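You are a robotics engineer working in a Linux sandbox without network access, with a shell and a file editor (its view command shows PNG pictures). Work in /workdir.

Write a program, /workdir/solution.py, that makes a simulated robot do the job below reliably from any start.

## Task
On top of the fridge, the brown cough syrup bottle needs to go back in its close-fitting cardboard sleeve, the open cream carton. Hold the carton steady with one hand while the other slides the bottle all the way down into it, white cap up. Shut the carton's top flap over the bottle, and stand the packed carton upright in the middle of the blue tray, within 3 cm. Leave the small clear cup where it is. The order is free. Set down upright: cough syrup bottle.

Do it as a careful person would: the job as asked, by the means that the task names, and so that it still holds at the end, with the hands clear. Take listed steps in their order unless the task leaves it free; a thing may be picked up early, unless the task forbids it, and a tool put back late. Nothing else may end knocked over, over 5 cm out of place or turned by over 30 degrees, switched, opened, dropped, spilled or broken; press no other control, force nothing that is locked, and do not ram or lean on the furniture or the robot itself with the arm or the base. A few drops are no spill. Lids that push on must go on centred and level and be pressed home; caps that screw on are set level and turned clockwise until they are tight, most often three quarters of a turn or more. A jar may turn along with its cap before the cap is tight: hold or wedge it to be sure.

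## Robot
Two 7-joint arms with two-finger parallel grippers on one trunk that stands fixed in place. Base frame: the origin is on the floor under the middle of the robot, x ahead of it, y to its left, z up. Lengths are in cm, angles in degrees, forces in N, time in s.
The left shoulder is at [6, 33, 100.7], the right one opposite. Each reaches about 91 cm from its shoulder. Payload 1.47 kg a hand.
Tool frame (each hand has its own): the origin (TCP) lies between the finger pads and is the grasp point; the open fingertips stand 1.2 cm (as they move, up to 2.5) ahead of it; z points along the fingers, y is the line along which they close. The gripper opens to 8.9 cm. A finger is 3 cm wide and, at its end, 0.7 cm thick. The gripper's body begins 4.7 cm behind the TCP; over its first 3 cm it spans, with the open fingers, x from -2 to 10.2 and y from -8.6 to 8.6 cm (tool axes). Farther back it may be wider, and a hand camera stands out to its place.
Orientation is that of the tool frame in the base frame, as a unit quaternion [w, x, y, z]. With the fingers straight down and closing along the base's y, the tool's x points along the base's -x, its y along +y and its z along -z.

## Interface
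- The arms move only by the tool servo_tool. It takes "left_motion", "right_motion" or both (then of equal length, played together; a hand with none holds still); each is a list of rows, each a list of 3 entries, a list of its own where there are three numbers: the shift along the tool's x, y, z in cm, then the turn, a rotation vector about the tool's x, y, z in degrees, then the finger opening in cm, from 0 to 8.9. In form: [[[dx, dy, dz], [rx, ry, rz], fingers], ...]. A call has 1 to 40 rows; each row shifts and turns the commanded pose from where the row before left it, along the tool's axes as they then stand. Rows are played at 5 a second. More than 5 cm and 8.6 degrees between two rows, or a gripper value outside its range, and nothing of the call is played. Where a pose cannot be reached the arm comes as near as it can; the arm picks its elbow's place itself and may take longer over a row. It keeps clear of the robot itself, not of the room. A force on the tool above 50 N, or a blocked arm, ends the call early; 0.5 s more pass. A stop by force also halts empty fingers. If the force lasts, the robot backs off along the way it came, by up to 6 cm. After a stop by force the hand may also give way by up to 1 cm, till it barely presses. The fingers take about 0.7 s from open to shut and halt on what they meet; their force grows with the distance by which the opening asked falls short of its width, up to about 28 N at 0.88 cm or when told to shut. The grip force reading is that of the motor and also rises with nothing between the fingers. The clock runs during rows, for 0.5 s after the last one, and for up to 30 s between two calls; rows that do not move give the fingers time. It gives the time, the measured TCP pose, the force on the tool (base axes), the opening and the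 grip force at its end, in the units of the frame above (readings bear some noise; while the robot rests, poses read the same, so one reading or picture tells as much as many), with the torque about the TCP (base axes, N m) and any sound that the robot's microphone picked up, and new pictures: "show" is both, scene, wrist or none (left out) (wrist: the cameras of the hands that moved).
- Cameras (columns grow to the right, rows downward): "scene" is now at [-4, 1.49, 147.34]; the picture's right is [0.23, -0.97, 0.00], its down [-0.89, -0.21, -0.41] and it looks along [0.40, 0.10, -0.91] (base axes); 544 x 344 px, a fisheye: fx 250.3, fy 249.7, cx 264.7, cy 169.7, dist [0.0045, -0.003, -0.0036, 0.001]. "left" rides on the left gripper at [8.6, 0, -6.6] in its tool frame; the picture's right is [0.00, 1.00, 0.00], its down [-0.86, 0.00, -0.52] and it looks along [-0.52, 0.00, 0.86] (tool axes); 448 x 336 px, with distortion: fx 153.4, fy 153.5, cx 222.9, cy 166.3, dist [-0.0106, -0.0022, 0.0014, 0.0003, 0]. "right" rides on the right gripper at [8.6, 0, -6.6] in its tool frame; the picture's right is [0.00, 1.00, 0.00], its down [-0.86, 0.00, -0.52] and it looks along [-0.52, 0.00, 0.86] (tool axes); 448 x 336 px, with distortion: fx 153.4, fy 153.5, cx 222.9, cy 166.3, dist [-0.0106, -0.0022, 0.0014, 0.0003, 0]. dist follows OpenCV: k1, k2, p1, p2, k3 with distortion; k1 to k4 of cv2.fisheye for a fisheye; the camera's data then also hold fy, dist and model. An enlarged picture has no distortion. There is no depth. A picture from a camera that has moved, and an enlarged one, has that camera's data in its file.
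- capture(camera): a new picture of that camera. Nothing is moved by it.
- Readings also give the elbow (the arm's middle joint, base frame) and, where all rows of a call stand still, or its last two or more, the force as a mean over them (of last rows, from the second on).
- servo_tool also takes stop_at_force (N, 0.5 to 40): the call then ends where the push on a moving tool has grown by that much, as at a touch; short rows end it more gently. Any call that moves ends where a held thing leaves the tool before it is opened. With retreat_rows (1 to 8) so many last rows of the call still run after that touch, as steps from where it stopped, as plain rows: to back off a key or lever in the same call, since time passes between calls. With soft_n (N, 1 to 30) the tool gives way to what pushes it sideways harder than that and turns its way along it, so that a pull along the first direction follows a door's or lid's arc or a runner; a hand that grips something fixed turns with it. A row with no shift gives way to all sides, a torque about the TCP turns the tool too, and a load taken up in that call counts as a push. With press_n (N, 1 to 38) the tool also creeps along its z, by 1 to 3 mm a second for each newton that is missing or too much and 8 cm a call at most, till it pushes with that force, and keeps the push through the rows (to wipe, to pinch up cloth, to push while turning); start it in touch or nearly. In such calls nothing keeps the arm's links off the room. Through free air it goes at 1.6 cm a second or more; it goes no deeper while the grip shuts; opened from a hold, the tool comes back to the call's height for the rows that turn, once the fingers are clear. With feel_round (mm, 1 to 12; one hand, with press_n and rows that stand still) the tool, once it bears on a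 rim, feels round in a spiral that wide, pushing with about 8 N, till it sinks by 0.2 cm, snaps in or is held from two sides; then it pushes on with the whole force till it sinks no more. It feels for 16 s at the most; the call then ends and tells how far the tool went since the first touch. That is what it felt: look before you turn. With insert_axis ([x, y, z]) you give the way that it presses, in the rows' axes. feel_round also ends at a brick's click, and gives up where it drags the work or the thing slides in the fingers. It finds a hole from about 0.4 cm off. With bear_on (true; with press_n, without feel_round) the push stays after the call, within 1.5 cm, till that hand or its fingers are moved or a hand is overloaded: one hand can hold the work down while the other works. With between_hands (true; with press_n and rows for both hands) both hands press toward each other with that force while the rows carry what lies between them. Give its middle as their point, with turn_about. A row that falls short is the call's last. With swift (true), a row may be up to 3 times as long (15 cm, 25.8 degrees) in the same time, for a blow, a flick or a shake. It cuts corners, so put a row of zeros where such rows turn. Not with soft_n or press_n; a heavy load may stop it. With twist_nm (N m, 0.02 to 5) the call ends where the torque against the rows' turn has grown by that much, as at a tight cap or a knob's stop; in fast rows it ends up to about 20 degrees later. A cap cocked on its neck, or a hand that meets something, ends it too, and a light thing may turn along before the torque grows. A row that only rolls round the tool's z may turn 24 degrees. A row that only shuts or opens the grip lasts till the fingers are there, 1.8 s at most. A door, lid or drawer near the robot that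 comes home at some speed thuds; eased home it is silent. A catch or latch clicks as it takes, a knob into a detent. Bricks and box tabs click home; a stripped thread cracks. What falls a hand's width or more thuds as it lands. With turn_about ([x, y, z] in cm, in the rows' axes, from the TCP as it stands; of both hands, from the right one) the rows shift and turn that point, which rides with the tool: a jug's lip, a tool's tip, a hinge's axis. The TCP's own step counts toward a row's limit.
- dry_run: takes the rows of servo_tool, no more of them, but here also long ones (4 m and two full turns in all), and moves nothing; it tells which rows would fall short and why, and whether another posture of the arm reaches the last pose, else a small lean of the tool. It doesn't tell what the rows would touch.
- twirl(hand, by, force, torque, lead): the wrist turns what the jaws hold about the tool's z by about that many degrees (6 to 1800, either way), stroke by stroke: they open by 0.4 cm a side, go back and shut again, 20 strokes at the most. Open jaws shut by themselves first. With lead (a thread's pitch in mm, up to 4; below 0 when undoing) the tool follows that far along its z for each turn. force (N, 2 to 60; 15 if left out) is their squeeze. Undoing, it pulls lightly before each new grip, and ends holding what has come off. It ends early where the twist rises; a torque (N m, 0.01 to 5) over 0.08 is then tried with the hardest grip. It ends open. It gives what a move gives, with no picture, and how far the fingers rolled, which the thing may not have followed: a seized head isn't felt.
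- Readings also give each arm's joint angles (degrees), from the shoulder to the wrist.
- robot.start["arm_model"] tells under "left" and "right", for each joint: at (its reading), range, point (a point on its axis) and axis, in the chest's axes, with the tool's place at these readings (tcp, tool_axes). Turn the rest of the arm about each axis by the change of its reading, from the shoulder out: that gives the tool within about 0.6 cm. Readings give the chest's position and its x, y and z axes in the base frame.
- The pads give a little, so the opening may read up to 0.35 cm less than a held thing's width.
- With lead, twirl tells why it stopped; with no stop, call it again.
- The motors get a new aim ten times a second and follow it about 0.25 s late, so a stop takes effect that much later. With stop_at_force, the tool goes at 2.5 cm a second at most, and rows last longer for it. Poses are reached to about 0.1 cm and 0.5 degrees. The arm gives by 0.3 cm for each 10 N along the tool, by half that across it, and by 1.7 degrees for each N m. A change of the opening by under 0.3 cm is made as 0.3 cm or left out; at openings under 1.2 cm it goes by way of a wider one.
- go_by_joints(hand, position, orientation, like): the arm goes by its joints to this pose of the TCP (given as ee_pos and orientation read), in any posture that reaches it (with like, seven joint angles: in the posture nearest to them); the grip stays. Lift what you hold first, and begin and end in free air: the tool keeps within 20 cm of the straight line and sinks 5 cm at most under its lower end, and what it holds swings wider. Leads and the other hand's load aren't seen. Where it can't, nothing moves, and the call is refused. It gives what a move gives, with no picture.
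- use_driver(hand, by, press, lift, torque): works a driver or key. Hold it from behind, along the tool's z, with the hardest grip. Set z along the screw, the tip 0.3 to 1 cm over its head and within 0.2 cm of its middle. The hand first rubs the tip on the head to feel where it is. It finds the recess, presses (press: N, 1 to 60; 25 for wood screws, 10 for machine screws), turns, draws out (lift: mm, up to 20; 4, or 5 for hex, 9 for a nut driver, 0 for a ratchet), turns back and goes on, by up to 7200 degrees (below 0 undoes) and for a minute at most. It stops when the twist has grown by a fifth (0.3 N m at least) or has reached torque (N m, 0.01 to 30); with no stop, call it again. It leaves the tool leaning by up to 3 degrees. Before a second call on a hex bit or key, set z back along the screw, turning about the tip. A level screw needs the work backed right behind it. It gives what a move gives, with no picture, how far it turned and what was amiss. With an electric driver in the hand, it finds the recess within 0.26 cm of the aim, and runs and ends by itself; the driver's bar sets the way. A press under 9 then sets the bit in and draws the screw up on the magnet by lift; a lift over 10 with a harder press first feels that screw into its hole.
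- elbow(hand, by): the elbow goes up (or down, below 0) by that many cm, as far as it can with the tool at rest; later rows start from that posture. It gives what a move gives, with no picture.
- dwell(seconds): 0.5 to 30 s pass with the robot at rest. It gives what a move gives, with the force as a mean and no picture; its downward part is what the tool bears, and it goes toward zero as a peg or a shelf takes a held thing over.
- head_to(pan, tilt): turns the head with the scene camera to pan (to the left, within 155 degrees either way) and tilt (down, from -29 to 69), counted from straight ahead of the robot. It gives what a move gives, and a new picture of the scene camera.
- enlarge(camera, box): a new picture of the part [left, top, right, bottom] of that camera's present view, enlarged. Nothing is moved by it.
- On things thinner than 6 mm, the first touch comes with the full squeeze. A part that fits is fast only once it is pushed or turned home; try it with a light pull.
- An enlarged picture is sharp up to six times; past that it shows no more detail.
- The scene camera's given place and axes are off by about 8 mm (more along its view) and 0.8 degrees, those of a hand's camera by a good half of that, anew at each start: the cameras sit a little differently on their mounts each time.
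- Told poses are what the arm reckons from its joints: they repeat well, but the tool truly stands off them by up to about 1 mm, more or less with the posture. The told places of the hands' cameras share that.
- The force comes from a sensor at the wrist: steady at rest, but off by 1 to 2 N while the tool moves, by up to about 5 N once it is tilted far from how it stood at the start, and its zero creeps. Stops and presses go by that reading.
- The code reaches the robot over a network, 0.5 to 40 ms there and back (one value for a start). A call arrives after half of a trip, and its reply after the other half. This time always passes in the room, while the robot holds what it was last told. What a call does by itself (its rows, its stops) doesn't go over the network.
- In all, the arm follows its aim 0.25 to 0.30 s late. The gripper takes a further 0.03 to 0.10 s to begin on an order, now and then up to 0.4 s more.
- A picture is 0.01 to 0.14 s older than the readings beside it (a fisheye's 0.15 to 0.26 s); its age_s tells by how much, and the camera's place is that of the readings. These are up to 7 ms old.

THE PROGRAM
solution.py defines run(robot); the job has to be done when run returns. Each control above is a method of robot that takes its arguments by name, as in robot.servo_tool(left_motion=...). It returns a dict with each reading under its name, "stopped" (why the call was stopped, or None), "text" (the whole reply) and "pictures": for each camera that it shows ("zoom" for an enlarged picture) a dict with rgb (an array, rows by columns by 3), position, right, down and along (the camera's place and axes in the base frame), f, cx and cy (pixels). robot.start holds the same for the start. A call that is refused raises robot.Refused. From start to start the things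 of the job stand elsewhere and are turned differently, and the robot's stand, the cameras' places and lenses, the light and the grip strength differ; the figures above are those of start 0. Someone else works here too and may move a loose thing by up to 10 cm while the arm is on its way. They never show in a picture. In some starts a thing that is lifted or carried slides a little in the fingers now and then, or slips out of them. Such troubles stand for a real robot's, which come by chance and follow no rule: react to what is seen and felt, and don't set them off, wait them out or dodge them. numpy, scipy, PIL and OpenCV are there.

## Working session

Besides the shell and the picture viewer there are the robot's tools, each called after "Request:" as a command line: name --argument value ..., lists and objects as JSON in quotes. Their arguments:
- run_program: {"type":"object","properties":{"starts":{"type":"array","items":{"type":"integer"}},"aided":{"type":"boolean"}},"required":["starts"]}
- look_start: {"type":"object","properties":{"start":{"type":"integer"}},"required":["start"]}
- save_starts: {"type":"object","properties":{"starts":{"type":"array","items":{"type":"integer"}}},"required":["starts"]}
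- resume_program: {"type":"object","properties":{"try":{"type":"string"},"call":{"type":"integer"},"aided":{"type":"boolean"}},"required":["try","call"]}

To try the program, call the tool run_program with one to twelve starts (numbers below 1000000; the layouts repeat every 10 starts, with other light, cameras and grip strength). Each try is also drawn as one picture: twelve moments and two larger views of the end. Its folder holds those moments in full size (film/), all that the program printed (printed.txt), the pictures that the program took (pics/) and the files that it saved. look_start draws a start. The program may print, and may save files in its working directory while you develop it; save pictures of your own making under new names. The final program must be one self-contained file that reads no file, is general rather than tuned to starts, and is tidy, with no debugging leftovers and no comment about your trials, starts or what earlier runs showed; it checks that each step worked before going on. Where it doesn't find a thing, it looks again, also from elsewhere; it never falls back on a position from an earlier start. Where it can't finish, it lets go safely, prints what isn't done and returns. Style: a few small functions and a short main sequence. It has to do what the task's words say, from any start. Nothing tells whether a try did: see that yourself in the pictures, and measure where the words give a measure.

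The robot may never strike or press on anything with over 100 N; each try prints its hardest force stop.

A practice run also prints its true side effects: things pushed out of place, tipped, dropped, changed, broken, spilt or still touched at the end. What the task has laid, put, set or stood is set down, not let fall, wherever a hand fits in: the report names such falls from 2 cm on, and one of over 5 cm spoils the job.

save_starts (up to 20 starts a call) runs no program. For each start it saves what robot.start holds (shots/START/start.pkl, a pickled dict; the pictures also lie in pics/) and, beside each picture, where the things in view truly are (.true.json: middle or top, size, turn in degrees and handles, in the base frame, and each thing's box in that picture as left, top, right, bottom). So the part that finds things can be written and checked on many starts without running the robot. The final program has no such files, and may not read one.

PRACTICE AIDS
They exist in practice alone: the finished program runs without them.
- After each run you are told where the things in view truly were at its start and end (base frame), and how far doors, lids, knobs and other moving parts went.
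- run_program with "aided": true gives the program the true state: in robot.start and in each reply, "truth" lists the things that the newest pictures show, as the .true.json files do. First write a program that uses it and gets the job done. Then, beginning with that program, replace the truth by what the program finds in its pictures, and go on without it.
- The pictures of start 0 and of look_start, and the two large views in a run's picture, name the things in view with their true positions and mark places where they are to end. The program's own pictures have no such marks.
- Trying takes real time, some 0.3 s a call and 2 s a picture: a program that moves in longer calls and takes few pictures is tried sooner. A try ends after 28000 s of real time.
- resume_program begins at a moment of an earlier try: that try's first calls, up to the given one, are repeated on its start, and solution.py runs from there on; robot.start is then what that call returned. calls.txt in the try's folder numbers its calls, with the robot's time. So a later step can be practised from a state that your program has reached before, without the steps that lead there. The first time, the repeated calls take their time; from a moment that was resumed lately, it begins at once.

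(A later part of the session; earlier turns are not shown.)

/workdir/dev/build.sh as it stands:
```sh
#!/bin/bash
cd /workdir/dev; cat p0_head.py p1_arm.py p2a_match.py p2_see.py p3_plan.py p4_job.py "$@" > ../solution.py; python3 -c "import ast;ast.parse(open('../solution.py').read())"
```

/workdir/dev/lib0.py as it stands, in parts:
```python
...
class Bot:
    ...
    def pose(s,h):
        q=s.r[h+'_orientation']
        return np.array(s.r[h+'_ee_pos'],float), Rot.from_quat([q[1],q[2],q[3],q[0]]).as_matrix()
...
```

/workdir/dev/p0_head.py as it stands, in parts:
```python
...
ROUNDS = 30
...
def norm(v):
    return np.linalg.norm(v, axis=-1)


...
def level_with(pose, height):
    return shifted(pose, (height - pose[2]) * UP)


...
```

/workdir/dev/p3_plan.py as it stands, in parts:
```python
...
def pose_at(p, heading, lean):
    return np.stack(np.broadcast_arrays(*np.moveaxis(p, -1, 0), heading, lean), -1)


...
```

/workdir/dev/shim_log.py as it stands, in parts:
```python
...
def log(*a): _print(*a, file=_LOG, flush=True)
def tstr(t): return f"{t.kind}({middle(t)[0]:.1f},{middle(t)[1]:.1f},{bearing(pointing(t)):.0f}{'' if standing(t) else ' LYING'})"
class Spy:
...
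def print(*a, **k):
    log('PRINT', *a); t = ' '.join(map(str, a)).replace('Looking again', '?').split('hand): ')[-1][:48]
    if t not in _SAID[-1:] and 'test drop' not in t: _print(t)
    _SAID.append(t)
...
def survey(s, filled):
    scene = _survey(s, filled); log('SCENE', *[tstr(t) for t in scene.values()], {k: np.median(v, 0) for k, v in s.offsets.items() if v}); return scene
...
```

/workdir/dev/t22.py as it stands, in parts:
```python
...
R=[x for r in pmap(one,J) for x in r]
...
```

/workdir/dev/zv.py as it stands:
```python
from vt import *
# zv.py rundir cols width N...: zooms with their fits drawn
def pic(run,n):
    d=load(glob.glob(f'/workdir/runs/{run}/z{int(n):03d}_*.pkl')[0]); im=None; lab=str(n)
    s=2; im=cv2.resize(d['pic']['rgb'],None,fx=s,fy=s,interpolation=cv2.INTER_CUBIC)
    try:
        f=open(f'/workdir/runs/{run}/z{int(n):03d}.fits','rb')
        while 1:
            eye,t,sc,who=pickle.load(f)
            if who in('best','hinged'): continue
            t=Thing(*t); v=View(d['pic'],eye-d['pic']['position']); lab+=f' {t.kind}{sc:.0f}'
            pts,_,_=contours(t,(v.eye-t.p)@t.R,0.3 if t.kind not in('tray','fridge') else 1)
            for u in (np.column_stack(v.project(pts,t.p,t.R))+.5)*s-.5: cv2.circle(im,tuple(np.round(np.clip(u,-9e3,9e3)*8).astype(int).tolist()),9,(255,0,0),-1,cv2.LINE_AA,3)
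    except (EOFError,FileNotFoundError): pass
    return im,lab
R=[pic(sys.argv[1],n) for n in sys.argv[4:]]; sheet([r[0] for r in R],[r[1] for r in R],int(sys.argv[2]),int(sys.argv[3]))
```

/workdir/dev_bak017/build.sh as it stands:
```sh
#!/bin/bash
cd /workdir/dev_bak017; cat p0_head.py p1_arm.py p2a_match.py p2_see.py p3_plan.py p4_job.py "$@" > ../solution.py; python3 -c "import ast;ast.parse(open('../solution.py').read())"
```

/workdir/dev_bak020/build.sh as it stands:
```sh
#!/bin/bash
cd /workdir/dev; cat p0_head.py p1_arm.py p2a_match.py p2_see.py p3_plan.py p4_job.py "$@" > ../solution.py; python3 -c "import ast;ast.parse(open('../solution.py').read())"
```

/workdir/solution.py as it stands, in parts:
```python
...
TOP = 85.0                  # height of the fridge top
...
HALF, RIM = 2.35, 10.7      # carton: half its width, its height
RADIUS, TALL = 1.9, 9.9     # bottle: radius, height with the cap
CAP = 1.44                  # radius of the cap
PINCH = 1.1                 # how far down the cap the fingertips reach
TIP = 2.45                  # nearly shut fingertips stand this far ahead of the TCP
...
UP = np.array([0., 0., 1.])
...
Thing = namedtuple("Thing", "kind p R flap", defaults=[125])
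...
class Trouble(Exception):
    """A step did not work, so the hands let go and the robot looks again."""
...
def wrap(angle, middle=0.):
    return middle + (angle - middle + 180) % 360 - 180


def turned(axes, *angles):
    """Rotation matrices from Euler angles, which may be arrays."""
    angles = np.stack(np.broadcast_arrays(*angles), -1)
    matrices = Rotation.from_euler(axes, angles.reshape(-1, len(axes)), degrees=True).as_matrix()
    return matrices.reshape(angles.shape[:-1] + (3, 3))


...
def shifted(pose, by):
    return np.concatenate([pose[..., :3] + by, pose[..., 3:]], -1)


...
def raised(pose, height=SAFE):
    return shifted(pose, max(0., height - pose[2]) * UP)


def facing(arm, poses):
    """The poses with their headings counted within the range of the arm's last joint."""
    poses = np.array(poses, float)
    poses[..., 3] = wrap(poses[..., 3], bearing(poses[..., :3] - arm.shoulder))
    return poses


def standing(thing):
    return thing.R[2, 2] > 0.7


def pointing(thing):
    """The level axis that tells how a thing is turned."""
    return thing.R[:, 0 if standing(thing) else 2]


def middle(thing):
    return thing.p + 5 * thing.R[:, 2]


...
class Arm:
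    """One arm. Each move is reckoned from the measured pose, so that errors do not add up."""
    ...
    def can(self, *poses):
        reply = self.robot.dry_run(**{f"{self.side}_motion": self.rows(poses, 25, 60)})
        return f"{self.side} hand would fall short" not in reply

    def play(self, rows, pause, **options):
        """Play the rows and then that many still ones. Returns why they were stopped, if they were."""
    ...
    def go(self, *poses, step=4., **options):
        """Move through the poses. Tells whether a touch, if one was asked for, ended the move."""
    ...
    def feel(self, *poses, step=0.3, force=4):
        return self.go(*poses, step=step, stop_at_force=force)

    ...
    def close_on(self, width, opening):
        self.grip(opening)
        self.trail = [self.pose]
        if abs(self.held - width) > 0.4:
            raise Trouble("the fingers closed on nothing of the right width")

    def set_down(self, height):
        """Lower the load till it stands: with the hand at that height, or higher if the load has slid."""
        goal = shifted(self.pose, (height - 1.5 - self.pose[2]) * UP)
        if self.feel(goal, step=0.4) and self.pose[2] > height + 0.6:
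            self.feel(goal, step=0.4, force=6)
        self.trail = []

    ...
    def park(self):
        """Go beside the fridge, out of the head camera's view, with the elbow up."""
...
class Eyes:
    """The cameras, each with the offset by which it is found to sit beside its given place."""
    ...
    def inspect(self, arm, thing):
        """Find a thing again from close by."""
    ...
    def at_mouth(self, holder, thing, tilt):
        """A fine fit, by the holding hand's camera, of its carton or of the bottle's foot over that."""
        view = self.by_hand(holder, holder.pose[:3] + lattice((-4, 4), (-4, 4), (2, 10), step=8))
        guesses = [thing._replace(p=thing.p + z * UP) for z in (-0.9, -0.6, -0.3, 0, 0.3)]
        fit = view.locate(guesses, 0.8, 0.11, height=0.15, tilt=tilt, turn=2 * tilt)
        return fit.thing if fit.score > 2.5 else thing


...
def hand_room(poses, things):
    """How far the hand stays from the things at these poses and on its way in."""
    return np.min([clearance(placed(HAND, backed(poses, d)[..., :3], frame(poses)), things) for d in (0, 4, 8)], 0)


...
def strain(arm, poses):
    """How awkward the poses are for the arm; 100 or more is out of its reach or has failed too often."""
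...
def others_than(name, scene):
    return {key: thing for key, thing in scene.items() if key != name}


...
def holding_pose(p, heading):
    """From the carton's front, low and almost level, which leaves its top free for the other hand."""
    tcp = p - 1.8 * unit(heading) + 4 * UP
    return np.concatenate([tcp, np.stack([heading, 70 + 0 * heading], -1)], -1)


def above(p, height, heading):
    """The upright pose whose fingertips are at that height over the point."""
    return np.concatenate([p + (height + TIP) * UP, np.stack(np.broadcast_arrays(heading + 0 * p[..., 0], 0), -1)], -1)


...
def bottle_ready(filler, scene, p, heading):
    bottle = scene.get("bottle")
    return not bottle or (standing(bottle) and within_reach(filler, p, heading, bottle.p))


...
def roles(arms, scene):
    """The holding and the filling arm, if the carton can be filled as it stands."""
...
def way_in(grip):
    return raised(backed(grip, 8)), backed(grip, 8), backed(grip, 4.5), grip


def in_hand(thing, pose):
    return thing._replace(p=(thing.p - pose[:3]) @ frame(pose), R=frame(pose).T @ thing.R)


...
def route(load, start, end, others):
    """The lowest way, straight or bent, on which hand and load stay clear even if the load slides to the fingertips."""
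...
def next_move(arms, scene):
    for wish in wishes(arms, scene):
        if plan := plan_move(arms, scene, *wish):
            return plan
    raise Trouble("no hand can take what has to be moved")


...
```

```bash
cd /workdir/dev; cat > p4_job.py <<'EOF'


# ---------------------------------------------------------------- the job

def approach(eyes, arm, thing, grip):
    """Bring the open hand round the thing, steered by the hand's camera. Returns the thing as seen."""
    if not arm.can(*way_in(grip)):
        arm.tried += 4 * [grip]
        raise Trouble(f"the {arm.side} hand cannot get there")
    arm.tried.append(grip)
    arm.go(way_in(grip)[0])
    for leg in range(3):
        seen = eyes.inspect(arm, thing)
        is_round = thing.kind == "bottle" and standing(thing)
        turn = 0. if is_round else wrap(pointing(seen) - pointing(thing))
        grip = pose_at(middle(seen) + turned("Z", turn) @ (grip[:3] - middle(thing)), grip[3] + turn, grip[4])
        thing = seen
        if arm.feel(*way_in(grip)[leg:leg + 2], step=1):
            raise Trouble("the hand met something on its way in")
    return thing


def move(eyes, scene, plan):
    """Carry a thing as planned and set it down by touch."""
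    name, arm, grip, way, end = plan
    approach(eyes, arm, scene[name], grip)
    if name == "bottle":
        by_cap = (grip[:3] - scene[name].p) @ scene[name].R[:, 2] > TALL - PINCH
        arm.close_on(2 * (CAP if by_cap else RADIUS), 0)
    else:
        arm.close_on(2 * HALF, 2 * HALF - 0.55)
    arm.go(raised(arm.pose, way[0, 2]), step=1.2)
    arm.go(*way[1:], step=2)
    if norm((end[:3] - scene["tray"].p)[:2]) < 6:
        shift = (eyes.inspect(arm, scene["tray"]).p - scene["tray"].p) * [1, 1, 0]
        arm.go(shifted(way[2], shift), step=1.2)
    arm.set_down(end[2])


def hold_carton(eyes, holder, carton):
    """Grip the carton where it stands. Returns it, placed by its mouth as that is now seen."""
    carton = approach(eyes, holder, carton, facing(holder, holding_pose(carton.p, pointing(carton))))
    holder.close_on(2 * HALF, 2 * HALF - 0.4)
    carton = eyes.at_mouth(holder, carton, tilt=1)
    mouth = carton.p + RIM * carton.R[:, 2]
    return Thing("open", np.r_[mouth[:2], TOP], turned("Z", pointing(carton)))


def fetch_bottle(eyes, arm, scene, carton):
    """Take the bottle by its cap, carry it low to the carton's side and only there lift it over the rim."""
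    bottle, others = scene["bottle"], {**others_than("bottle", scene), "holder": carton._replace(kind="holder")}
    heading = pointing(carton)
    poses = facing(arm, above(bottle.p, TALL - PINCH, heading + np.array([0, -30, 30, -60, 60])))
    grip = poses[np.argmax(np.minimum(hand_room(poses, others.values()), 3) - strain(arm, poses))]
    beside = facing(arm, above(carton.p + carton.R @ [1, 10 * arm.sign, 0], TALL - PINCH, heading))
    over = facing(arm, above(carton.p, TALL - PINCH + RIM + 2.2, heading))
    way = route(in_hand(bottle, grip), grip, beside, others)
    if way is None or way[0, 2] > over[2]:
        way = np.array([raised(grip, over[2])])
    approach(eyes, arm, bottle, grip)
    arm.close_on(2 * CAP, 0)
    arm.go(raised(arm.pose, way[0, 2]), step=1.2)
    arm.go(*way[1:], raised(beside, over[2]), over, step=1.6)


def slide_in(eyes, holder, arm, carton):
    """Line the bottle up over the held carton by the holding hand's camera and lower it in."""
    def lower():
        arm.feel(level_with(arm.pose, TOP + RIM + TIP - 0.4))
        return arm.pose[2] < TOP + RIM + TIP + 0.5

    arm.feel(shifted(arm.pose, -1.4 * UP))
    for _ in range(3):
        supposed = Thing("bottle", arm.pose[:3] - (TIP + TALL - PINCH) * UP, np.eye(3))
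        miss = carton.p + (RIM + 0.8) * UP - eyes.at_mouth(holder, supposed, tilt=0).p
        arm.feel(shifted(arm.pose, miss))
        if norm(miss[:2]) < 0.15:
            break
    if not lower():
        stopped = arm.play([], 2, press_n=5, feel_round=6)
        if stopped or not lower():
            raise Trouble(stopped or "the bottle does not go in")
    arm.grip(3.4)


def press_home(arm, carton):
    """Feel for the cap with shut fingers and push on it. Tells whether the bottle is right down inside."""
    def at(height):
        return facing(arm, above(carton.p, height, pointing(carton)))

    at_carton = norm((arm.pose - at(0))[:2]) < 3
    arm.go(at(RIM + 2.5 if at_carton else RIM + TALL + 1))
    arm.grip(0)
    return arm.feel(at(TALL - 0.6), force=5) and arm.pose[2] - TIP < TOP + RIM + 0.1


def shut_flap(arm, carton):
    """Sweep the flap over from behind with shut fingers and press it down till its tongue is home."""
    def at(along, height):
        return facing(arm, above(carton.p + along * carton.R[:, 0], RIM + height, pointing(carton)))

    arm.go(at(0, 6.3), at(8.8, 6.3), at(8.8, 0.8))
    arm.go(at(6.7, 2.4), at(0.7, 2.4), step=0.8)
    if not arm.feel(at(0.7, -0.5)) or arm.pose[2] - TIP > TOP + RIM + 0.5:
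        raise Trouble("the flap did not go down flat")


def fill(eyes, scene, holder, filler):
    """Hold the carton and put the bottle in. Returns the carton, and whether the bottle is felt in it."""
    carton = hold_carton(eyes, holder, scene["carton"])
    if "bottle" in scene:
        fetch_bottle(eyes, filler, scene, carton)
        slide_in(eyes, holder, filler, carton)
    return carton, press_home(filler, carton)


def in_tray(carton, tray):
    return carton.kind == "shut" and standing(carton) and norm((carton.p - tray.p)[:2]) < 2


def clear_hands(arms):
    for arm in sorted(arms, key=lambda arm: -arm.pose[2]):
        arm.park()


def run(robot):
    arms = Arm(robot, "right"), Arm(robot, "left")
    eyes = Eyes(robot, arms)
    filled = delivered = False
    for _ in range(ROUNDS):
        try:
            clear_hands(arms)
            scene = eyes.survey(filled)
            carton, (holder, filler) = scene["carton"], roles(arms, scene)
            if delivered and in_tray(carton, scene["tray"]):
                print("Done: the packed carton stands in the middle of the tray.")
                return
            delivered = False
            if holder and bottle_ready(filler, scene, carton.p, pointing(carton)):
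                carton, filled = fill(eyes, scene, holder, filler)
                if filled:
                    shut_flap(filler, carton)
            else:
                move(eyes, scene, next_move(arms, scene))
                delivered = carton.kind == "shut"
        except (Trouble, robot.Refused) as trouble:
            print("Looking again:", trouble)
    with suppress(robot.Refused):
        clear_hands(arms)
    print("Not done:", "the shut carton does not stand in the tray." if filled else "the bottle is not in the carton.")
EOF
sed -i 's/bearing(pointing(t))/pointing(t)/' shim_log.py; grep -n "pointing\|slab_outline\|\.rate(" offline.py fuzz2.py fuzz.py vt.py zv.py shim_*.py t22.py
./build.sh shim_log.py; awk 'length>120{print FILENAME": "FNR": "length}' p*.py; python3 -m pyflakes ../solution.py 2>&1 | head; cat offline.py
```

```text
shim_log.py:8:def tstr(t): return f"{t.kind}({middle(t)[0]:.1f},{middle(t)[1]:.1f},{pointing(t):.0f}{'' if standing(t) else ' LYING'})"
python3.13: No module named pyflakes
import sys,time,os; sys.path.insert(0,'/workdir'); os.chdir('/tmp')
import pickle, solution as S, numpy as np
from solution import *
class Rb:
    start=pickle.load(open('/workdir/shots/0/start.pkl','rb'))
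    def dry_run(s,**k): return {}
arms=Arm(Rb(),'right'),Arm(Rb(),'left')
for a in arms: a.pose=a.rest; a.R=frame(a.rest)
L=[(43,(47.6,24),(64.6,-22.9,29),(63.4,.6,-33),(55,26.8)),(42,(51.7,18.2),(48.6,5.4,96),(72.7,16.5,-74),(50,26)),(38.5,(62.3,7.9),(40.6,-19.8,-159),(74.4,-16.8,-87),(50,7.4)),(49,(63.3,26.4),(57.4,-12.3,-63),(75.4,6.9,70),(71,27)),(46,(50.5,-.2),(61.6,-22,92),(83.4,9.2,-166),(62.9,22)),(35,(61,20.9),(42.2,-16.6,155),(61.9,-8.3,-11),(51.9,22)),(42,(47.8,25.4),(52.8,-10,-89),(72.8,-2.4,1),(50,16.4)),(42,(49.2,-2.7),(70.7,-17.9,27),(80.4,2,180),(63.4,22)),(41,(45.1,13.5),(49.6,-13.8,126),(76.4,3.1,86),(55,7.8)),(46,(83.7,21.2),(65.6,10.9,54),(81.4,-2.9,-176),(66.2,22))]
FRONT=[42.3,37.3,37.6,46.7,47,32.5,37.8,42.8,42.3,47.4]; FY=[2,2,2,7,2,2,2,2,-3,2]
def mk(l):
    T=lambda k,v,o=0: Thing(k,np.array([v[0],v[1],TOP]),turned('Z',(v[2] if len(v)>2 else 0)+o))
    return dict(fridge=T('fridge',(FRONT[L.index(l)]+26.5,FY[L.index(l)])),bottle=T('bottle',l[1]),carton=T('open',l[2],90),tray=T('tray',l[3]),cup=T('cup',l[4]))
def simulate(sc):
    out=[]; sc=dict(sc)
    for a in arms: a.tried=[]
    for k in range(10):
        try:
            c=sc['carton']; h,f=roles(arms,sc)
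            if in_tray(sc): return True,out
            plan=None if h and bottle_ready(f,sc,c.p,bearing(c.R[:,0])) else next_move(arms,sc)
        except Trouble as t: out.append(str(t)); break
        if not plan:
            out.append('pack:'+roles(arms,sc)[0].side[0]); sc.pop('bottle',0); sc['carton']=sc['carton']._replace(kind='shut'); continue
        name,arm,grip,w,end=plan; arm.tried.append(grip); l=in_hand(sc[name],grip); R=frame(end); sc[name]=Thing(l.kind,end[:3]+R@l.p,R@l.R)
        out.append(f"{name[0]}:{arm.side[0]} l{grip[4]:.0f}{'^' if end[4]!=grip[4] else ''} up{w[0,2]-grip[2]:.0f}{'~' if np.linalg.norm(w[1,:2]-w[::2,:2].mean(0))>1 else ''} {tstr(sc[name])[len(sc[name].kind):]}")
    return False,out
if __name__=='__main__':
  for i,l in enumerate(L):
    t=time.time(); S._print(i,*simulate(mk(l)),round(time.time()-t,1))
```

```bash
cd /workdir/dev; sed -i "s/if in_tray(sc):/if in_tray(c,sc['tray']):/" offline.py; timeout 500 python3 offline.py; cat fuzz2.py | head -40; cat > /tmp/unused.py <<'EOF'
import ast,sys,re
src=open(sys.argv[1]).read(); t=ast.parse(src)
names=set()
for n in ast.walk(t):
    if isinstance(n,(ast.FunctionDef,ast.ClassDef)): names.add(n.name)
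    if isinstance(n,ast.Name) and isinstance(n.ctx,ast.Store): names.add(n.id)
    if isinstance(n,ast.Attribute) and isinstance(n.ctx,ast.Store): names.add(n.attr)
    if isinstance(n,ast.arg): names.add(n.arg)
for n in sorted(names):
    if len(re.findall(r'\b'+n+r'\b',src))<2: print('unused',n)
import builtins
loaded={n.id for n in ast.walk(t) if isinstance(n,ast.Name) and isinstance(n.ctx,ast.Load)}
imps={a.asname or a.name for n in ast.walk(t) if isinstance(n,(ast.Import,ast.ImportFrom)) for a in n.names}
print('undefined',loaded-names-imps-set(dir(builtins))); print('unused imports',imps-loaded)
EOF
cat p0_head.py p1_arm.py p2a_match.py p2_see.py p3_plan.py p4_job.py > /tmp/full.py; python3 /tmp/unused.py /tmp/full.py; wc /tmp/full.py
```

```text
0 True ['c:r l0 up9 (48.3,9.1,30)', 'pack:r', 'c:l l20 up12 (63.4,0.6,61)'] 3.9
1 True ['c:l l0 up5 (48.1,4.4,42)', 'pack:r', 'c:l l20 up12 (72.7,16.5,76)'] 3.9
2 True ['b:l l0 up5 (60.5,16.3,13)', 'c:r l0 up5 (48.4,-2.8,35)', 'pack:r', 'c:r l35 up12 (74.4,-16.8,13)'] 8.9
3 True ['c:r l20 up5~ (52.7,14.1,45)', 'pack:r', 'c:r l50 up12 (75.4,6.9,30)'] 3.3
4 True ['b:l l0 up5 (53.0,23.4,18)', 'c:r l0 up5 (53.0,-0.4,50)', 'pack:r', 'c:l l50 up12 (83.4,9.2,73)'] 5.6
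5 True ['c:r l0 up5 (45.7,6.8,45)', 'pack:r', 'c:r l20 up12 (61.9,-8.3,24)'] 5.4
6 True ['c:r l0 up5 (48.6,4.4,41)', 'pack:r', 'c:r l35 up12 (72.8,-2.4,25)'] 5.5
7 True ['b:l l0 up5 (48.8,21.0,14)', 'c:r l65 up5~ (53.6,2.0,66)', 'pack:r', 'c:l l50 up12 (80.4,2.0,67)'] 6.1
8 True ['c:r l0 up5 (50.7,-0.6,66)', 'pack:r', 'c:r l50 up12 (76.4,3.1,27)'] 3.3
9 True ['b:l l50 up9 (55.8,23.4,-11)', 'c:l l0 up5 (55.8,9.1,40)', 'pack:r', 'c:r l50 up12 (81.4,-2.9,22)'] 5.6
import os; os.environ["OMP_NUM_THREADS"]="1"; os.environ["OPENBLAS_NUM_THREADS"]="1"
from offline import *
import multiprocessing as mp
def stats(sc):
    f,t,c,b,u=[sc[k] for k in ('fridge','tray','carton','bottle','cup')]
    gap=lambda x:(np.linalg.norm(np.maximum(np.abs((x.p-t.p)@t.R)[:2]-TRAY,0)))
    d=lambda a,b:np.linalg.norm((a-b)[:2])
    return np.array([inset(f,placed(hull('tray'),t.p,t.R)).min(),inset(f,c.p),inset(f,b.p),inset(f,u.p),gap(c),gap(b),gap(u),d(c.p,b.p),d(c.p,u.p),d(b.p,u.p),d(c.p,arms[0].shoulder),d(b.p,arms[1].shoulder),min(d(t.p,a.shoulder) for a in arms),b.p[1]-c.p[1]])
ST=np.array([stats(mk(l)) for l in L]); LO=ST.min(0)-.7; HI=np.r_[[99]*10,ST.max(0)[10:13]+2,99]; LO[10:13]=40; LO[13]=0
def make(seed):
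    rng=np.random.default_rng(seed); f=np.array([rng.uniform(32,48)+26.5,rng.uniform(-3,7),TOP])
    while True:
        T=lambda k:Thing(k,f+np.r_[rng.uniform(-26,26,2),0],turned('Z',rng.uniform(0,360)))
        sc=dict(fridge=Thing('fridge',f,np.eye(3)),bottle=T('bottle'),carton=T('open'),tray=T('tray'),cup=T('cup'))
        s=stats(sc)
        if (s>LO).all() and (s<HI).all() and sc['tray'].p[0]>f[0]-6: return sc
def one(seed):
    sc=make(seed); t=time.time(); r=simulate(sc); return seed,' '.join(tstr(x) for x in sc.values()),r,time.time()-t
if __name__=='__main__':
    seeds=eval(sys.argv[1]); N=len(seeds)
    with mp.Pool(2) as p: R=p.map(one,seeds,1)
    S._print('ok',sum(r[2][0] for r in R),'of',N,'steps',np.bincount([len(r[2][1]) for r in R]),'time',max([r[3] for r in R]+[0]))
    for why in ('no hand','there is no room'): S._print(why,[r[0] for r in R if not r[2][0] and r[2][1][-1].startswith(why)])
    S._print('loop',[r[0] for r in R if len(r[2][1])>6])
    for r in R:
        if len(sys.argv)>2 and (not r[2][0] or len(r[2][1])>5 or sys.argv[2]=='all'): S._print(r[0],r[1],r[2][1][:5])
unused run
undefined {'trouble'}
unused imports set()
  984  6363 48543 /tmp/full.py
```

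```bash
cd /workdir/dev; ./build.sh shim_log.py; cp -r /workdir/dev /workdir/dev_bak021; ls /workdir
```

```text
dev
dev_bak012
dev_bak017
dev_bak020
dev_bak021
pics
runs
shots
solution.py
start0
tab.py
```

Request:
run_program --starts '[48,49,50,51,52,53,54,55,56,57,58,59]'

```text
start 48: the program ran to its end; ended at 198 s after 115 calls; force stops 0; side effects: none; picture: runs/021_start48/film.png
truly, at the start (base frame, cm): cough syrup bottle middle [45.1, 13.5, 89.8], turned -114.0 degrees; opened cough syrup carton middle [49.6, -13.8, 90.3], turned 126.0 degrees; opened cough syrup carton top [49.6, -13.8, 85.3], turned 126.0 degrees; cough syrup carton flap middle [46.6, -16.0, 97.6], turned to 125.0 degrees (shut 0.0, open 170.0); blue stock tray top [76.4, 3.1, 85.3], turned 86.0 degrees; lid middle [45.1, 13.5, 94.2], turned -114.0 degrees; dosing cup middle [55.0, 7.8, 87.1], turned -180.0 degrees
truly, at the end (base frame, cm): opened cough syrup carton middle [76.6, 2.9, 90.7], turned -23.0 degrees; opened cough syrup carton top [76.6, 2.9, 85.7], turned -23.0 degrees; cough syrup carton flap middle [76.6, 2.9, 96.2], turned to -0.0 degrees (shut 0.0, open 170.0); blue stock tray top [76.4, 3.1, 85.3], turned 86.0 degrees
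truly, parts that move: cough syrup carton flap turns from 0 (shut) to 170 (open) degrees: 125 at the start, -0 to 125.5 on the way, -0 at the end; light switch rocker turns from -7 (shut) to 7 (open) degrees: 7 at the start, 7 to 7 on the way, 7 at the end
Done: the packed carton stands in the middle of

start 49: the program ran to its end; ended at 245 s after 140 calls; force stops 0; side effects: none; picture: runs/021_start49/film.png
truly, at the start (base frame, cm): cough syrup bottle middle [83.7, 21.2, 89.8], turned -129.0 degrees; opened cough syrup carton middle [65.6, 10.9, 90.3], turned 54.0 degrees; opened cough syrup carton top [65.6, 10.9, 85.3], turned 54.0 degrees; cough syrup carton flap middle [62.6, 13.1, 97.6], turned to 125.0 degrees (shut 0.0, open 170.0); blue stock tray top [81.4, -2.9, 85.3], turned -176.0 degrees; dosing cup middle [66.2, 22.0, 87.1], turned -180.0 degrees
truly, at the end (base frame, cm): cough syrup bottle middle [81.6, -2.7, 90.6], turned -102.0 degrees; opened cough syrup carton middle [81.6, -2.7, 90.7], turned -69.0 degrees; opened cough syrup carton top [81.6, -2.7, 85.7], turned -69.0 degrees; cough syrup carton flap middle [81.6, -2.7, 96.2], turned to -0.0 degrees (shut 0.0, open 170.0); blue stock tray top [81.4, -2.9, 85.3], turned -176.0 degrees
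truly, parts that move: cough syrup carton flap turns from 0 (shut) to 170 (open) degrees: 125 at the start, -0 to 125.6 on the way, -0 at the end; light switch rocker turns from -7 (shut) to 7 (open) degrees: 7 at the start, 7 to 7 on the way, 7 at the end; door lever turns from 0 (shut) to 40 (open) degrees: -0 at the start, -0 to -0 on the way, -0 at the end
Done: the packed carton stands in the middle of

start 50: the program ran to its end; ended at 213 s after 118 calls; force stops 0; side effects: none; picture: runs/021_start50/film.png
truly, at the start (base frame, cm): cough syrup bottle middle [47.6, 24.0, 89.8], turned 179.0 degrees; opened cough syrup carton middle [64.6, -22.9, 90.3], turned 29.0 degrees; opened cough syrup carton top [64.6, -22.9, 85.3], turned 29.0 degrees; cough syrup carton flap middle [62.8, -19.6, 97.6], turned to 125.0 degrees (shut 0.0, open 170.0); blue stock tray top [63.4, 0.6, 85.3], turned -33.0 degrees; lid middle [47.6, 24.0, 94.2], turned 179.0 degrees; dosing cup middle [55.0, 26.8, 87.1], turned -180.0 degrees; blue stock tray middle [63.4, 0.6, 87.5], turned -33.0 degrees
truly, at the end (base frame, cm): opened cough syrup carton middle [63.4, 0.5, 90.7], turned -29.0 degrees; opened cough syrup carton top [63.4, 0.5, 85.7], turned -29.0 degrees; cough syrup carton flap middle [63.4, 0.5, 96.2], turned to -0.0 degrees (shut 0.0, open 170.0); blue stock tray top [63.4, 0.6, 85.3], turned -33.0 degrees; dosing cup middle [55.0, 26.8, 87.1], turned -180.0 degrees
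truly, parts that move: cough syrup carton flap turns from 0 (shut) to 170 (open) degrees: 125 at the start, -0 to 125.6 on the way, -0 at the end; top supply chest drawer slides from 0 (shut) to 445 (open) mm: 0 at the start, 0 to 0 on the way, 0 at the end; light switch rocker turns from -7 (shut) to 7 (open) degrees: 7 at the start, 7 to 7 on the way, 7 at the end
Done: the packed carton stands in the middle of

start 51: the program ran to its end; ended at 194 s after 114 calls; force stops 0; side effects: none; picture: runs/021_start51/film.png
truly, at the start (base frame, cm): cough syrup bottle middle [51.7, 18.2, 89.8], turned -138.0 degrees; opened cough syrup carton middle [48.6, 5.4, 90.3], turned 96.0 degrees; opened cough syrup carton top [48.6, 5.4, 85.3], turned 96.0 degrees; cough syrup carton flap middle [44.9, 5.0, 97.6], turned to 125.0 degrees (shut 0.0, open 170.0); blue stock tray top [72.7, 16.5, 85.3], turned -74.0 degrees; lid middle [51.7, 18.2, 94.2], turned -138.0 degrees; dosing cup middle [50.0, 26.0, 87.1], turned -180.0 degrees
truly, at the end (base frame, cm): opened cough syrup carton middle [73.2, 16.5, 90.7], turned -14.0 degrees; opened cough syrup carton top [73.2, 16.5, 85.7], turned -14.0 degrees; cough syrup carton flap middle [73.2, 16.5, 96.2], turned to -0.0 degrees (shut 0.0, open 170.0); blue stock tray top [72.7, 16.5, 85.3], turned -74.0 degrees; dosing cup middle [50.0, 26.0, 87.1], turned -180.0 degrees
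truly, parts that move: cough syrup carton flap turns from 0 (shut) to 170 (open) degrees: 125 at the start, -0 to 125.7 on the way, -0 at the end; light switch rocker turns from -7 (shut) to 7 (open) degrees: 7 at the start, 7 to 7 on the way, 7 at the end; door lever turns from 0 (shut) to 40 (open) degrees: -0 at the start, -0 to -0 on the way, -0 at the end
the held thing left the tool; the commanded pose
Done: the packed carton stands in the middle of

start 52: the program ran to its end; ended at 239 s after 138 calls; force stops 0; side effects: none; picture: runs/021_start52/film.png
truly, at the start (base frame, cm): cough syrup bottle middle [62.3, 7.9, 89.8], turned -168.0 degrees; opened cough syrup carton middle [40.6, -19.8, 90.3], turned -159.0 degrees; opened cough syrup carton top [40.6, -19.8, 85.3], turned -159.0 degrees; cough syrup carton flap middle [42.0, -23.3, 97.6], turned to 125.0 degrees (shut 0.0, open 170.0); blue stock tray top [74.4, -16.8, 85.3], turned -87.0 degrees; dosing cup middle [50.0, 7.4, 87.1], turned -180.0 degrees; lid middle [62.3, 7.9, 94.2], turned -168.0 degrees
truly, at the end (base frame, cm): cough syrup bottle middle [74.2, -16.7, 90.6], turned -120.0 degrees; opened cough syrup carton middle [74.3, -16.7, 90.7], turned -78.0 degrees; opened cough syrup carton top [74.3, -16.7, 85.7], turned -78.0 degrees; cough syrup carton flap middle [74.3, -16.7, 96.2], turned to -0.0 degrees (shut 0.0, open 170.0); blue stock tray top [74.4, -16.8, 85.3], turned -87.0 degrees
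truly, parts that move: cough syrup carton flap turns from 0 (shut) to 170 (open) degrees: 125 at the start, -0 to 125.6 on the way, -0 at the end; light switch rocker turns from -7 (shut) to 7 (open) degrees: 7 at the start, 7 to 7 on the way, 7 at the end
Done: the packed carton stands in the middle of

start 53: the program ran to its end; ended at 200 s after 116 calls; force stops 0; side effects: none; picture: runs/021_start53/film.png
truly, at the start (base frame, cm): cough syrup bottle middle [63.3, 26.4, 89.8], turned 177.0 degrees; opened cough syrup carton middle [57.4, -12.3, 90.3], turned -63.0 degrees; opened cough syrup carton top [57.4, -12.3, 85.3], turned -63.0 degrees; cough syrup carton flap middle [60.7, -10.5, 97.6], turned to 125.0 degrees (shut 0.0, open 170.0); blue stock tray top [75.4, 6.9, 85.3], turned 70.0 degrees; lid middle [63.3, 26.4, 94.2], turned 177.0 degrees
truly, at the end (base frame, cm): cough syrup bottle middle [74.6, 6.8, 90.6], turned -141.0 degrees; opened cough syrup carton middle [74.7, 6.7, 90.7], turned -60.0 degrees; opened cough syrup carton top [74.7, 6.7, 85.7], turned -60.0 degrees; cough syrup carton flap middle [74.7, 6.7, 96.2], turned to -0.0 degrees (shut 0.0, open 170.0); blue stock tray top [75.4, 6.9, 85.3], turned 70.0 degrees
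truly, parts that move: cough syrup carton flap turns from 0 (shut) to 170 (open) degrees: 125 at the start, -0 to 125.5 on the way, -0 at the end; light switch rocker turns from -7 (shut) to 7 (open) degrees: 7 at the start, 7 to 7 on the way, 7 at the end
Done: the packed carton stands in the middle of

start 54: the program ran to its end; ended at 1779 s after 828 calls; force stops 0; side effects: none; picture: runs/021_start54/film.png
truly, at the start (base frame, cm): cough syrup bottle middle [50.5, -0.2, 89.8], turned -32.0 degrees; opened cough syrup carton middle [61.6, -22.0, 90.3], turned 92.0 degrees; opened cough syrup carton top [61.6, -22.0, 85.3], turned 92.0 degrees; cough syrup carton flap middle [57.9, -22.1, 97.6], turned to 125.0 degrees (shut 0.0, open 170.0); blue stock tray top [83.4, 9.2, 85.3], turned -166.0 degrees; lid middle [50.5, -0.2, 94.2], turned -32.0 degrees; dosing cup middle [62.9, 22.0, 87.1], turned -180.0 degrees
truly, at the end (base frame, cm): cough syrup bottle middle [43.9, 10.2, 86.4], turned -126.0 degrees; opened cough syrup carton middle [54.0, 11.9, 90.3], turned -47.0 degrees; opened cough syrup carton top [54.0, 11.9, 85.3], turned -47.0 degrees; cough syrup carton flap middle [56.8, 14.6, 97.6], turned to 128.3 degrees (shut 0.0, open 170.0); blue stock tray top [83.4, 9.2, 85.3], turned -166.0 degrees; lid middle [40.4, 12.8, 86.4], turned -126.0 degrees
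truly, parts that move: cough syrup carton flap turns from 0 (shut) to 170 (open) degrees: 125 at the start, 125 to 128.3 on the way, 128.3 at the end; top supply chest drawer slides from 0 (shut) to 445 (open) mm: 0 at the start, 0 to 0 on the way, 0 at the end; light switch rocker turns from -7 (shut) to 7 (open) degrees: 7 at the start, 7 to 7 on the way, 7 at the end; door lever turns from 0 (shut) to 40 (open) degrees: -0 at the start, -0 to -0 on the way, -0 at the end
the held thing left the tool; the commanded pose
?: no hand can take what has to be moved
?: a thing is no longer where it was seen
?: no hand can take what has to be moved
?: a thing is no longer where it was seen
?: no hand can take what has to be moved
?: a thing is no longer where it was seen
?: no hand can take what has to be moved
?: a thing is no longer where it was seen
Not done: the bottle is not in the carton.

start 55: the program ran to its end; ended at 198 s after 115 calls; force stops 0; side effects: none; picture: runs/021_start55/film.png
truly, at the start (base frame, cm): cough syrup bottle middle [61.0, 20.9, 89.8], turned 6.0 degrees; opened cough syrup carton middle [42.2, -16.6, 90.3], turned 155.0 degrees; opened cough syrup carton top [42.2, -16.6, 85.3], turned 155.0 degrees; cough syrup carton flap middle [40.6, -20.0, 97.6], turned to 125.0 degrees (shut 0.0, open 170.0); blue stock tray top [61.9, -8.3, 85.3], turned -11.0 degrees; dosing cup middle [51.9, 22.0, 87.1], turned -180.0 degrees
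truly, at the end (base frame, cm): cough syrup bottle middle [62.2, -8.1, 90.6], turned 45.0 degrees; opened cough syrup carton middle [62.3, -8.1, 90.7], turned -66.0 degrees; opened cough syrup carton top [62.3, -8.1, 85.7], turned -66.0 degrees; cough syrup carton flap middle [62.3, -8.1, 96.2], turned to -0.0 degrees (shut 0.0, open 170.0); blue stock tray top [61.9, -8.3, 85.3], turned -11.0 degrees; dosing cup middle [51.9, 22.0, 87.1], turned -180.0 degrees
truly, parts that move: cough syrup carton flap turns from 0 (shut) to 170 (open) degrees: 125 at the start, -0 to 125.6 on the way, -0 at the end; light switch rocker turns from -7 (shut) to 7 (open) degrees: 7 at the start, 7 to 7 on the way, 7 at the end; door lever turns from 0 (shut) to 40 (open) degrees: -0 at the start, -0 to -0 on the way, -0 at the end
Done: the packed carton stands in the middle of

start 56: the program ran to its end; ended at 197 s after 118 calls; force stops 0; side effects: none; picture: runs/021_start56/film.png
truly, at the start (base frame, cm): cough syrup bottle middle [47.8, 25.4, 89.8], turned 146.0 degrees; opened cough syrup carton middle [52.8, -10.0, 90.3], turned -89.0 degrees; opened cough syrup carton top [52.8, -10.0, 85.3], turned -89.0 degrees; cough syrup carton flap middle [56.6, -9.9, 97.6], turned to 125.0 degrees (shut 0.0, open 170.0); blue stock tray top [72.8, -2.4, 85.3], turned 1.0 degrees; lid middle [47.8, 25.4, 94.2], turned 146.0 degrees; dosing cup middle [50.0, 16.4, 87.1], turned -180.0 degrees
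truly, at the end (base frame, cm): cough syrup bottle middle [73.1, -2.3, 90.6], turned -171.0 degrees; opened cough syrup carton middle [73.1, -2.3, 90.7], turned -65.0 degrees; opened cough syrup carton top [73.1, -2.3, 85.7], turned -65.0 degrees; cough syrup carton flap middle [73.1, -2.3, 96.2], turned to -0.0 degrees (shut 0.0, open 170.0); blue stock tray top [72.8, -2.4, 85.3], turned 1.0 degrees; dosing cup middle [50.0, 16.4, 87.1], turned -180.0 degrees
truly, parts that move: cough syrup carton flap turns from 0 (shut) to 170 (open) degrees: 125 at the start, -0 to 125.5 on the way, -0 at the end; light switch rocker turns from -7 (shut) to 7 (open) degrees: 7 at the start, 7 to 7 on the way, 7 at the end
Done: the packed carton stands in the middle of

start 57: the program ran to its end; ended at 310 s after 184 calls; force stops 0; side effects: none; picture: runs/021_start57/film.png
truly, at the start (base frame, cm): cough syrup bottle middle [49.2, -2.7, 89.8], turned -83.0 degrees; opened cough syrup carton middle [70.7, -17.9, 90.3], turned 27.0 degrees; opened cough syrup carton top [70.7, -17.9, 85.3], turned 27.0 degrees; cough syrup carton flap middle [69.0, -14.5, 97.6], turned to 125.0 degrees (shut 0.0, open 170.0); blue stock tray top [80.4, 2.0, 85.3], turned -180.0 degrees; lid middle [49.2, -2.7, 94.2], turned -83.0 degrees
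truly, at the end (base frame, cm): opened cough syrup carton middle [79.7, 2.3, 90.7], turned 68.0 degrees; opened cough syrup carton top [79.7, 2.3, 85.7], turned 68.0 degrees; cough syrup carton flap middle [79.7, 2.3, 96.2], turned to -0.0 degrees (shut 0.0, open 170.0); blue stock tray top [80.4, 2.0, 85.3], turned -180.0 degrees
truly, parts that move: cough syrup carton flap turns from 0 (shut) to 170 (open) degrees: 125 at the start, -0 to 125.6 on the way, -0 at the end; top supply chest drawer slides from 0 (shut) to 445 (open) mm: 0 at the start, 0 to 0 on the way, 0 at the end; light switch rocker turns from -7 (shut) to 7 (open) degrees: 7 at the start, 7 to 7 on the way, 7 at the end
the held thing left the tool; the commanded pose
Done: the packed carton stands in the middle of

start 58: the program ran to its end; ended at 197 s after 118 calls; force stops 0; side effects: none; picture: runs/021_start58/film.png
truly, at the start (base frame, cm): cough syrup bottle middle [45.1, 13.5, 89.8], turned -114.0 degrees; opened cough syrup carton middle [49.6, -13.8, 90.3], turned 126.0 degrees; opened cough syrup carton top [49.6, -13.8, 85.3], turned 126.0 degrees; cough syrup carton flap middle [46.6, -16.0, 97.6], turned to 125.0 degrees (shut 0.0, open 170.0); blue stock tray top [76.4, 3.1, 85.3], turned 86.0 degrees; lid middle [45.1, 13.5, 94.2], turned -114.0 degrees; dosing cup middle [55.0, 7.8, 87.1], turned -180.0 degrees
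truly, at the end (base frame, cm): opened cough syrup carton middle [76.9, 3.2, 90.7], turned -23.0 degrees; opened cough syrup carton top [76.9, 3.2, 85.7], turned -23.0 degrees; cough syrup carton flap middle [76.9, 3.2, 96.2], turned to -0.0 degrees (shut 0.0, open 170.0); blue stock tray top [76.4, 3.1, 85.3], turned 86.0 degrees
truly, parts that move: cough syrup carton flap turns from 0 (shut) to 170 (open) degrees: 125 at the start, -0 to 125.5 on the way, -0 at the end; light switch rocker turns from -7 (shut) to 7 (open) degrees: 7 at the start, 7 to 7 on the way, 7 at the end
Done: the packed carton stands in the middle of

start 59: the program ran to its end; ended at 236 s after 139 calls; force stops 0; side effects: none; picture: runs/021_start59/film.png
truly, at the start (base frame, cm): cough syrup bottle middle [83.7, 21.2, 89.8], turned -129.0 degrees; opened cough syrup carton middle [65.6, 10.9, 90.3], turned 54.0 degrees; opened cough syrup carton top [65.6, 10.9, 85.3], turned 54.0 degrees; cough syrup carton flap middle [62.6, 13.1, 97.6], turned to 125.0 degrees (shut 0.0, open 170.0); blue stock tray top [81.4, -2.9, 85.3], turned -176.0 degrees; dosing cup middle [66.2, 22.0, 87.1], turned -180.0 degrees
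truly, at the end (base frame, cm): cough syrup bottle middle [81.9, -2.7, 90.6], turned -154.0 degrees; opened cough syrup carton middle [81.8, -2.6, 90.7], turned -68.0 degrees; opened cough syrup carton top [81.8, -2.6, 85.7], turned -68.0 degrees; cough syrup carton flap middle [81.8, -2.6, 96.2], turned to -0.0 degrees (shut 0.0, open 170.0); blue stock tray top [81.4, -2.9, 85.3], turned -176.0 degrees
truly, parts that move: cough syrup carton flap turns from 0 (shut) to 170 (open) degrees: 125 at the start, -0 to 125.5 on the way, -0 at the end; light switch rocker turns from -7 (shut) to 7 (open) degrees: 7 at the start, 7 to 7 on the way, 7 at the end; door lever turns from 0 (shut) to 40 (open) degrees: -0 at the start, -0 to -0 on the way, -0 at the end
Done: the packed carton stands in the middle of
```

```bash
cd /workdir/runs/021_start54; grep -v "^   z" log.txt | cut -c1-210 | sed -n 1,400p | grep -n "PLAN\|SCENE\|PRINT\|left the tool\|dry" | head -60
```

```text
11:SCENE fridge(74.1,2.6,1) open(62.0,-21.6,-178) bottle(50.6,0.1,-11) tray(83.4,9.9,14) cup(62.9,22.5,-5) {'scene': array([-0.1 , -0.79,  0.  ]), 'left': array([-0.38, -0.48,  0.48])}
12:PLAN bottle ('left', array([ 50.6 ,   0.07,  91.  , -41.16,   0.  ]), array([ 53.36,  23.74,  91.  , -11.06,   0.  ]), 'lift', 5.0, 'bend', 0) 7.1s
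19:#30 49s move<<module> l [51.59  8.91 95.88] h-30 l0.3 F[0.1, -0.5, -0.2] w0.0 g17.9 j[9, 9, 20, 108, -3, 63, 0] the held thing left the tool 
20:PRINT Looking again: stopped in row 6 (left hand): the held thing left the tool; the commanded pose is now the measured one
33:SCENE fridge(74.4,2.4,1) open(62.3,-21.8,-178) tray(83.7,9.8,14) cup(63.2,22.4,-1) {'scene': array([ 0.07, -0.09,  0.  ]), 'left': array([-0.35, -0.49,  0.51]), 'right': array([-0.31,  0.32,  0.02])}
34:PLAN carton ('right', array([ 62.3 , -21.84,  94.6 ,   1.95,   0.  ]), array([ 56.53, -16.8 ,  94.6 , 135.42,   0.  ]), 'lift', 5.0, 'bend', 0) 6.0s
57:SCENE fridge(74.3,2.5,1) open(56.9,-16.5,-43) tray(83.6,9.8,14) cup(63.0,22.4,-1) bottle(92.4,-5.0,-165 LYING) {'scene': array([ 0.05, -0.07,  0.  ]), 'left': array([-0.34, -0.49,  0.49]), 'right': array([-0.41
58:PLAN bottle None 0.0s
59:PLAN bottle None 0.0s
60:PRINT Looking again: no hand can take what has to be moved
69:SCENE fridge(74.4,2.5,1) open(57.0,-16.5,-43) tray(83.7,9.8,14) cup(63.2,22.4,-0) {'scene': array([ 0.05, -0.01,  0.  ]), 'left': array([-0.34, -0.49,  0.48]), 'right': array([-0.41,  0.3 , -0.01])}
96:SCENE fridge(74.3,2.5,1) open(57.0,-16.6,-44) tray(83.6,9.8,14) cup(63.1,22.4,-1) bottle(94.0,-9.1,-86 LYING) {'scene': array([ 0.05, -0.02,  0.  ]), 'left': array([-0.33, -0.5 ,  0.47]), 'right': array([-0.41,
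97:PLAN bottle None 0.0s
98:PLAN bottle None 0.0s
99:PRINT Looking again: no hand can take what has to be moved
108:SCENE fridge(74.3,2.4,1) open(57.0,-16.6,-44) tray(83.7,9.8,14) cup(63.1,22.4,-1) {'scene': array([ 0.05, -0.02,  0.  ]), 'left': array([-0.34, -0.5 ,  0.47]), 'right': array([-0.39,  0.32, -0.01])}
135:SCENE fridge(74.4,2.4,1) open(57.2,-16.6,-44) tray(83.7,9.7,14) cup(63.2,22.3,-0) bottle(64.2,24.5,72 LYING) {'scene': array([ 0.05, -0.02,  0.  ]), 'left': array([-0.33, -0.5 ,  0.47]), 'right': array([-0.38, 
136:PLAN bottle ('left', array([ 64.49,  25.47,  88.73,  72.31, -30.  ]), array([ 56.99,  10.09,  91.  , -24.19,  60.  ]), 'lift', 16.5, 'bend', 0) 7.0s
138:PRINT Looking again: a thing is no longer where it was seen
150:SCENE fridge(74.4,2.4,1) open(57.2,-16.6,-44) tray(83.7,9.8,14) cup(63.2,22.3,0) {'scene': array([ 0.05, -0.02,  0.  ]), 'left': array([-0.34, -0.5 ,  0.47]), 'right': array([-0.37,  0.32, -0.01])}
177:SCENE fridge(74.3,2.5,1) open(57.2,-16.5,-43) tray(83.7,9.8,14) cup(63.1,22.4,-5) {'scene': array([ 0.05, -0.02,  0.  ]), 'left': array([-0.33, -0.5 ,  0.47]), 'right': array([-0.37,  0.32, -0.  ])}
204:SCENE fridge(74.4,2.5,1) open(57.3,-16.5,-43) tray(83.7,9.8,14) cup(63.1,22.4,-1) bottle(94.1,-9.3,-85 LYING) {'scene': array([ 0.05, -0.02,  0.  ]), 'left': array([-0.32, -0.5 ,  0.46]), 'right': array([-0.37,
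205:PLAN bottle None 0.0s
206:PLAN bottle None 0.0s
207:PRINT Looking again: no hand can take what has to be moved
216:SCENE fridge(74.4,2.5,1) open(57.3,-16.4,-44) tray(83.7,9.9,14) cup(63.2,22.5,-0) {'scene': array([ 0.05, -0.01,  0.  ]), 'left': array([-0.33, -0.5 ,  0.46]), 'right': array([-0.37,  0.32,  0.  ])}
217:PLAN carton ('right', array([ 57.29, -16.45,  94.6 , -43.97,  20.  ]), array([53.78, 14.19, 94.6 , 44.64, 20.  ]), 'lift', 5.0, 'bend', 0) 10.0s
235:SCENE fridge(74.2,2.4,1) open(54.0,14.4,44) tray(83.5,9.7,15) cup(63.0,22.4,-0) bottle(80.4,24.7,-169 LYING) {'scene': array([ 0.01, -0.01,  0.  ]), 'left': array([-0.33, -0.5 ,  0.46]), 'right': array([-0.38, 
236:#342 dry left hand would fall short: row 8, 9, 10 (row 8: the arm is stretched; short by 7.8 cm and 35.0 degrees; another posture of the arm reaches the last pose)
237:#343 dry left hand would fall short: row 8, 9, 10, 11 (row 8: the arm is stretched; short by 7.6 cm and 35.0 degrees; another posture of the arm reaches the last pose)
238:PLAN bottle None 6.8s
239:PLAN bottle ('left', array([80.38, 24.66, 88.67, 11.24, 20.  ]), array([ 63.39,  -0.06,  88.67, -30.  ,  20.  ]), 'lift', 12.0, 'bend', 0) 1.3s
241:PRINT Looking again: a thing is no longer where it was seen
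253:SCENE fridge(74.4,2.6,1) open(54.1,14.5,44) tray(83.6,9.9,14) cup(63.1,22.5,-0) {'scene': array([ 0.01, -0.  ,  0.  ]), 'left': array([-0.33, -0.49,  0.46]), 'right': array([-0.38,  0.32, -0.  ])}
276:SCENE fridge(74.2,2.5,1) open(53.9,14.4,44) tray(83.5,9.8,14) cup(63.0,22.4,-0) bottle(84.1,25.5,-169 LYING) {'scene': array([-0.03, -0.01,  0.  ]), 'left': array([-0.33, -0.49,  0.46]), 'right': array([-0.37, 
277:PLAN bottle None 0.0s
278:PLAN bottle ('left', array([84.14, 25.5 , 88.73, 11.1 , 35.  ]), array([ 65.79,  -2.4 ,  88.73, -30.  ,  35.  ]), 'lift', 12.0, 'bend', 0) 4.9s
280:PRINT Looking again: a thing is no longer where it was seen
292:SCENE fridge(74.3,2.5,1) open(54.1,14.5,43) tray(83.6,9.9,14) cup(63.1,22.5,-0) {'scene': array([ 0.02, -0.01,  0.  ]), 'left': array([-0.32, -0.49,  0.46]), 'right': array([-0.37,  0.32, -0.02])}
311:SCENE fridge(74.3,2.5,1) open(54.0,14.6,45) bottle(83.0,26.9,-21) tray(83.6,9.8,14) cup(63.1,22.5,-0) {'scene': array([ 0.02, -0.01,  0.  ]), 'left': array([-0.32, -0.49,  0.46]), 'right': array([-0.35,  0.32, 
312:PLAN bottle ('left', array([83.02, 26.89, 95.1 ,  9.41, 50.  ]), array([ 53.57,  23.71,  95.1 , -61.05,  50.  ]), 'lift', 12.0, 'bend', 0) 11.6s
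314:PRINT Looking again: a thing is no longer where it was seen
327:SCENE fridge(74.3,2.5,1) open(54.0,14.6,45) tray(83.6,9.9,14) cup(63.1,22.5,-0) {'scene': array([ 0.02, -0.01,  0.  ]), 'left': array([-0.32, -0.49,  0.45]), 'right': array([-0.35,  0.32, -0.02])}
350:SCENE fridge(74.2,2.4,1) open(54.0,14.5,45) tray(83.5,9.7,14) cup(63.1,22.4,-0) bottle(92.2,3.2,97 LYING) {'scene': array([-0.01, -0.01,  0.  ]), 'left': array([-0.32, -0.49,  0.46]), 'right': array([-0.34,  0.
351:PLAN bottle None 0.0s
352:PLAN bottle None 0.0s
353:PRINT Looking again: no hand can take what has to be moved
362:SCENE fridge(74.4,2.6,1) open(54.2,14.7,43) tray(83.7,9.9,14) cup(63.2,22.5,-0) {'scene': array([-0.01, -0.  ,  0.  ]), 'left': array([-0.33, -0.49,  0.46]), 'right': array([-0.33,  0.32, -0.02])}
389:SCENE fridge(74.2,2.6,1) open(54.0,14.8,44) tray(83.5,9.9,14) cup(63.1,22.5,-0) bottle(94.1,-9.3,-86 LYING) {'scene': array([-0.01, -0.  ,  0.  ]), 'left': array([-0.33, -0.49,  0.46]), 'right': array([-0.33,  
390:PLAN bottle None 0.0s
391:PLAN bottle None 0.0s
392:PRINT Looking again: no hand can take what has to be moved
```

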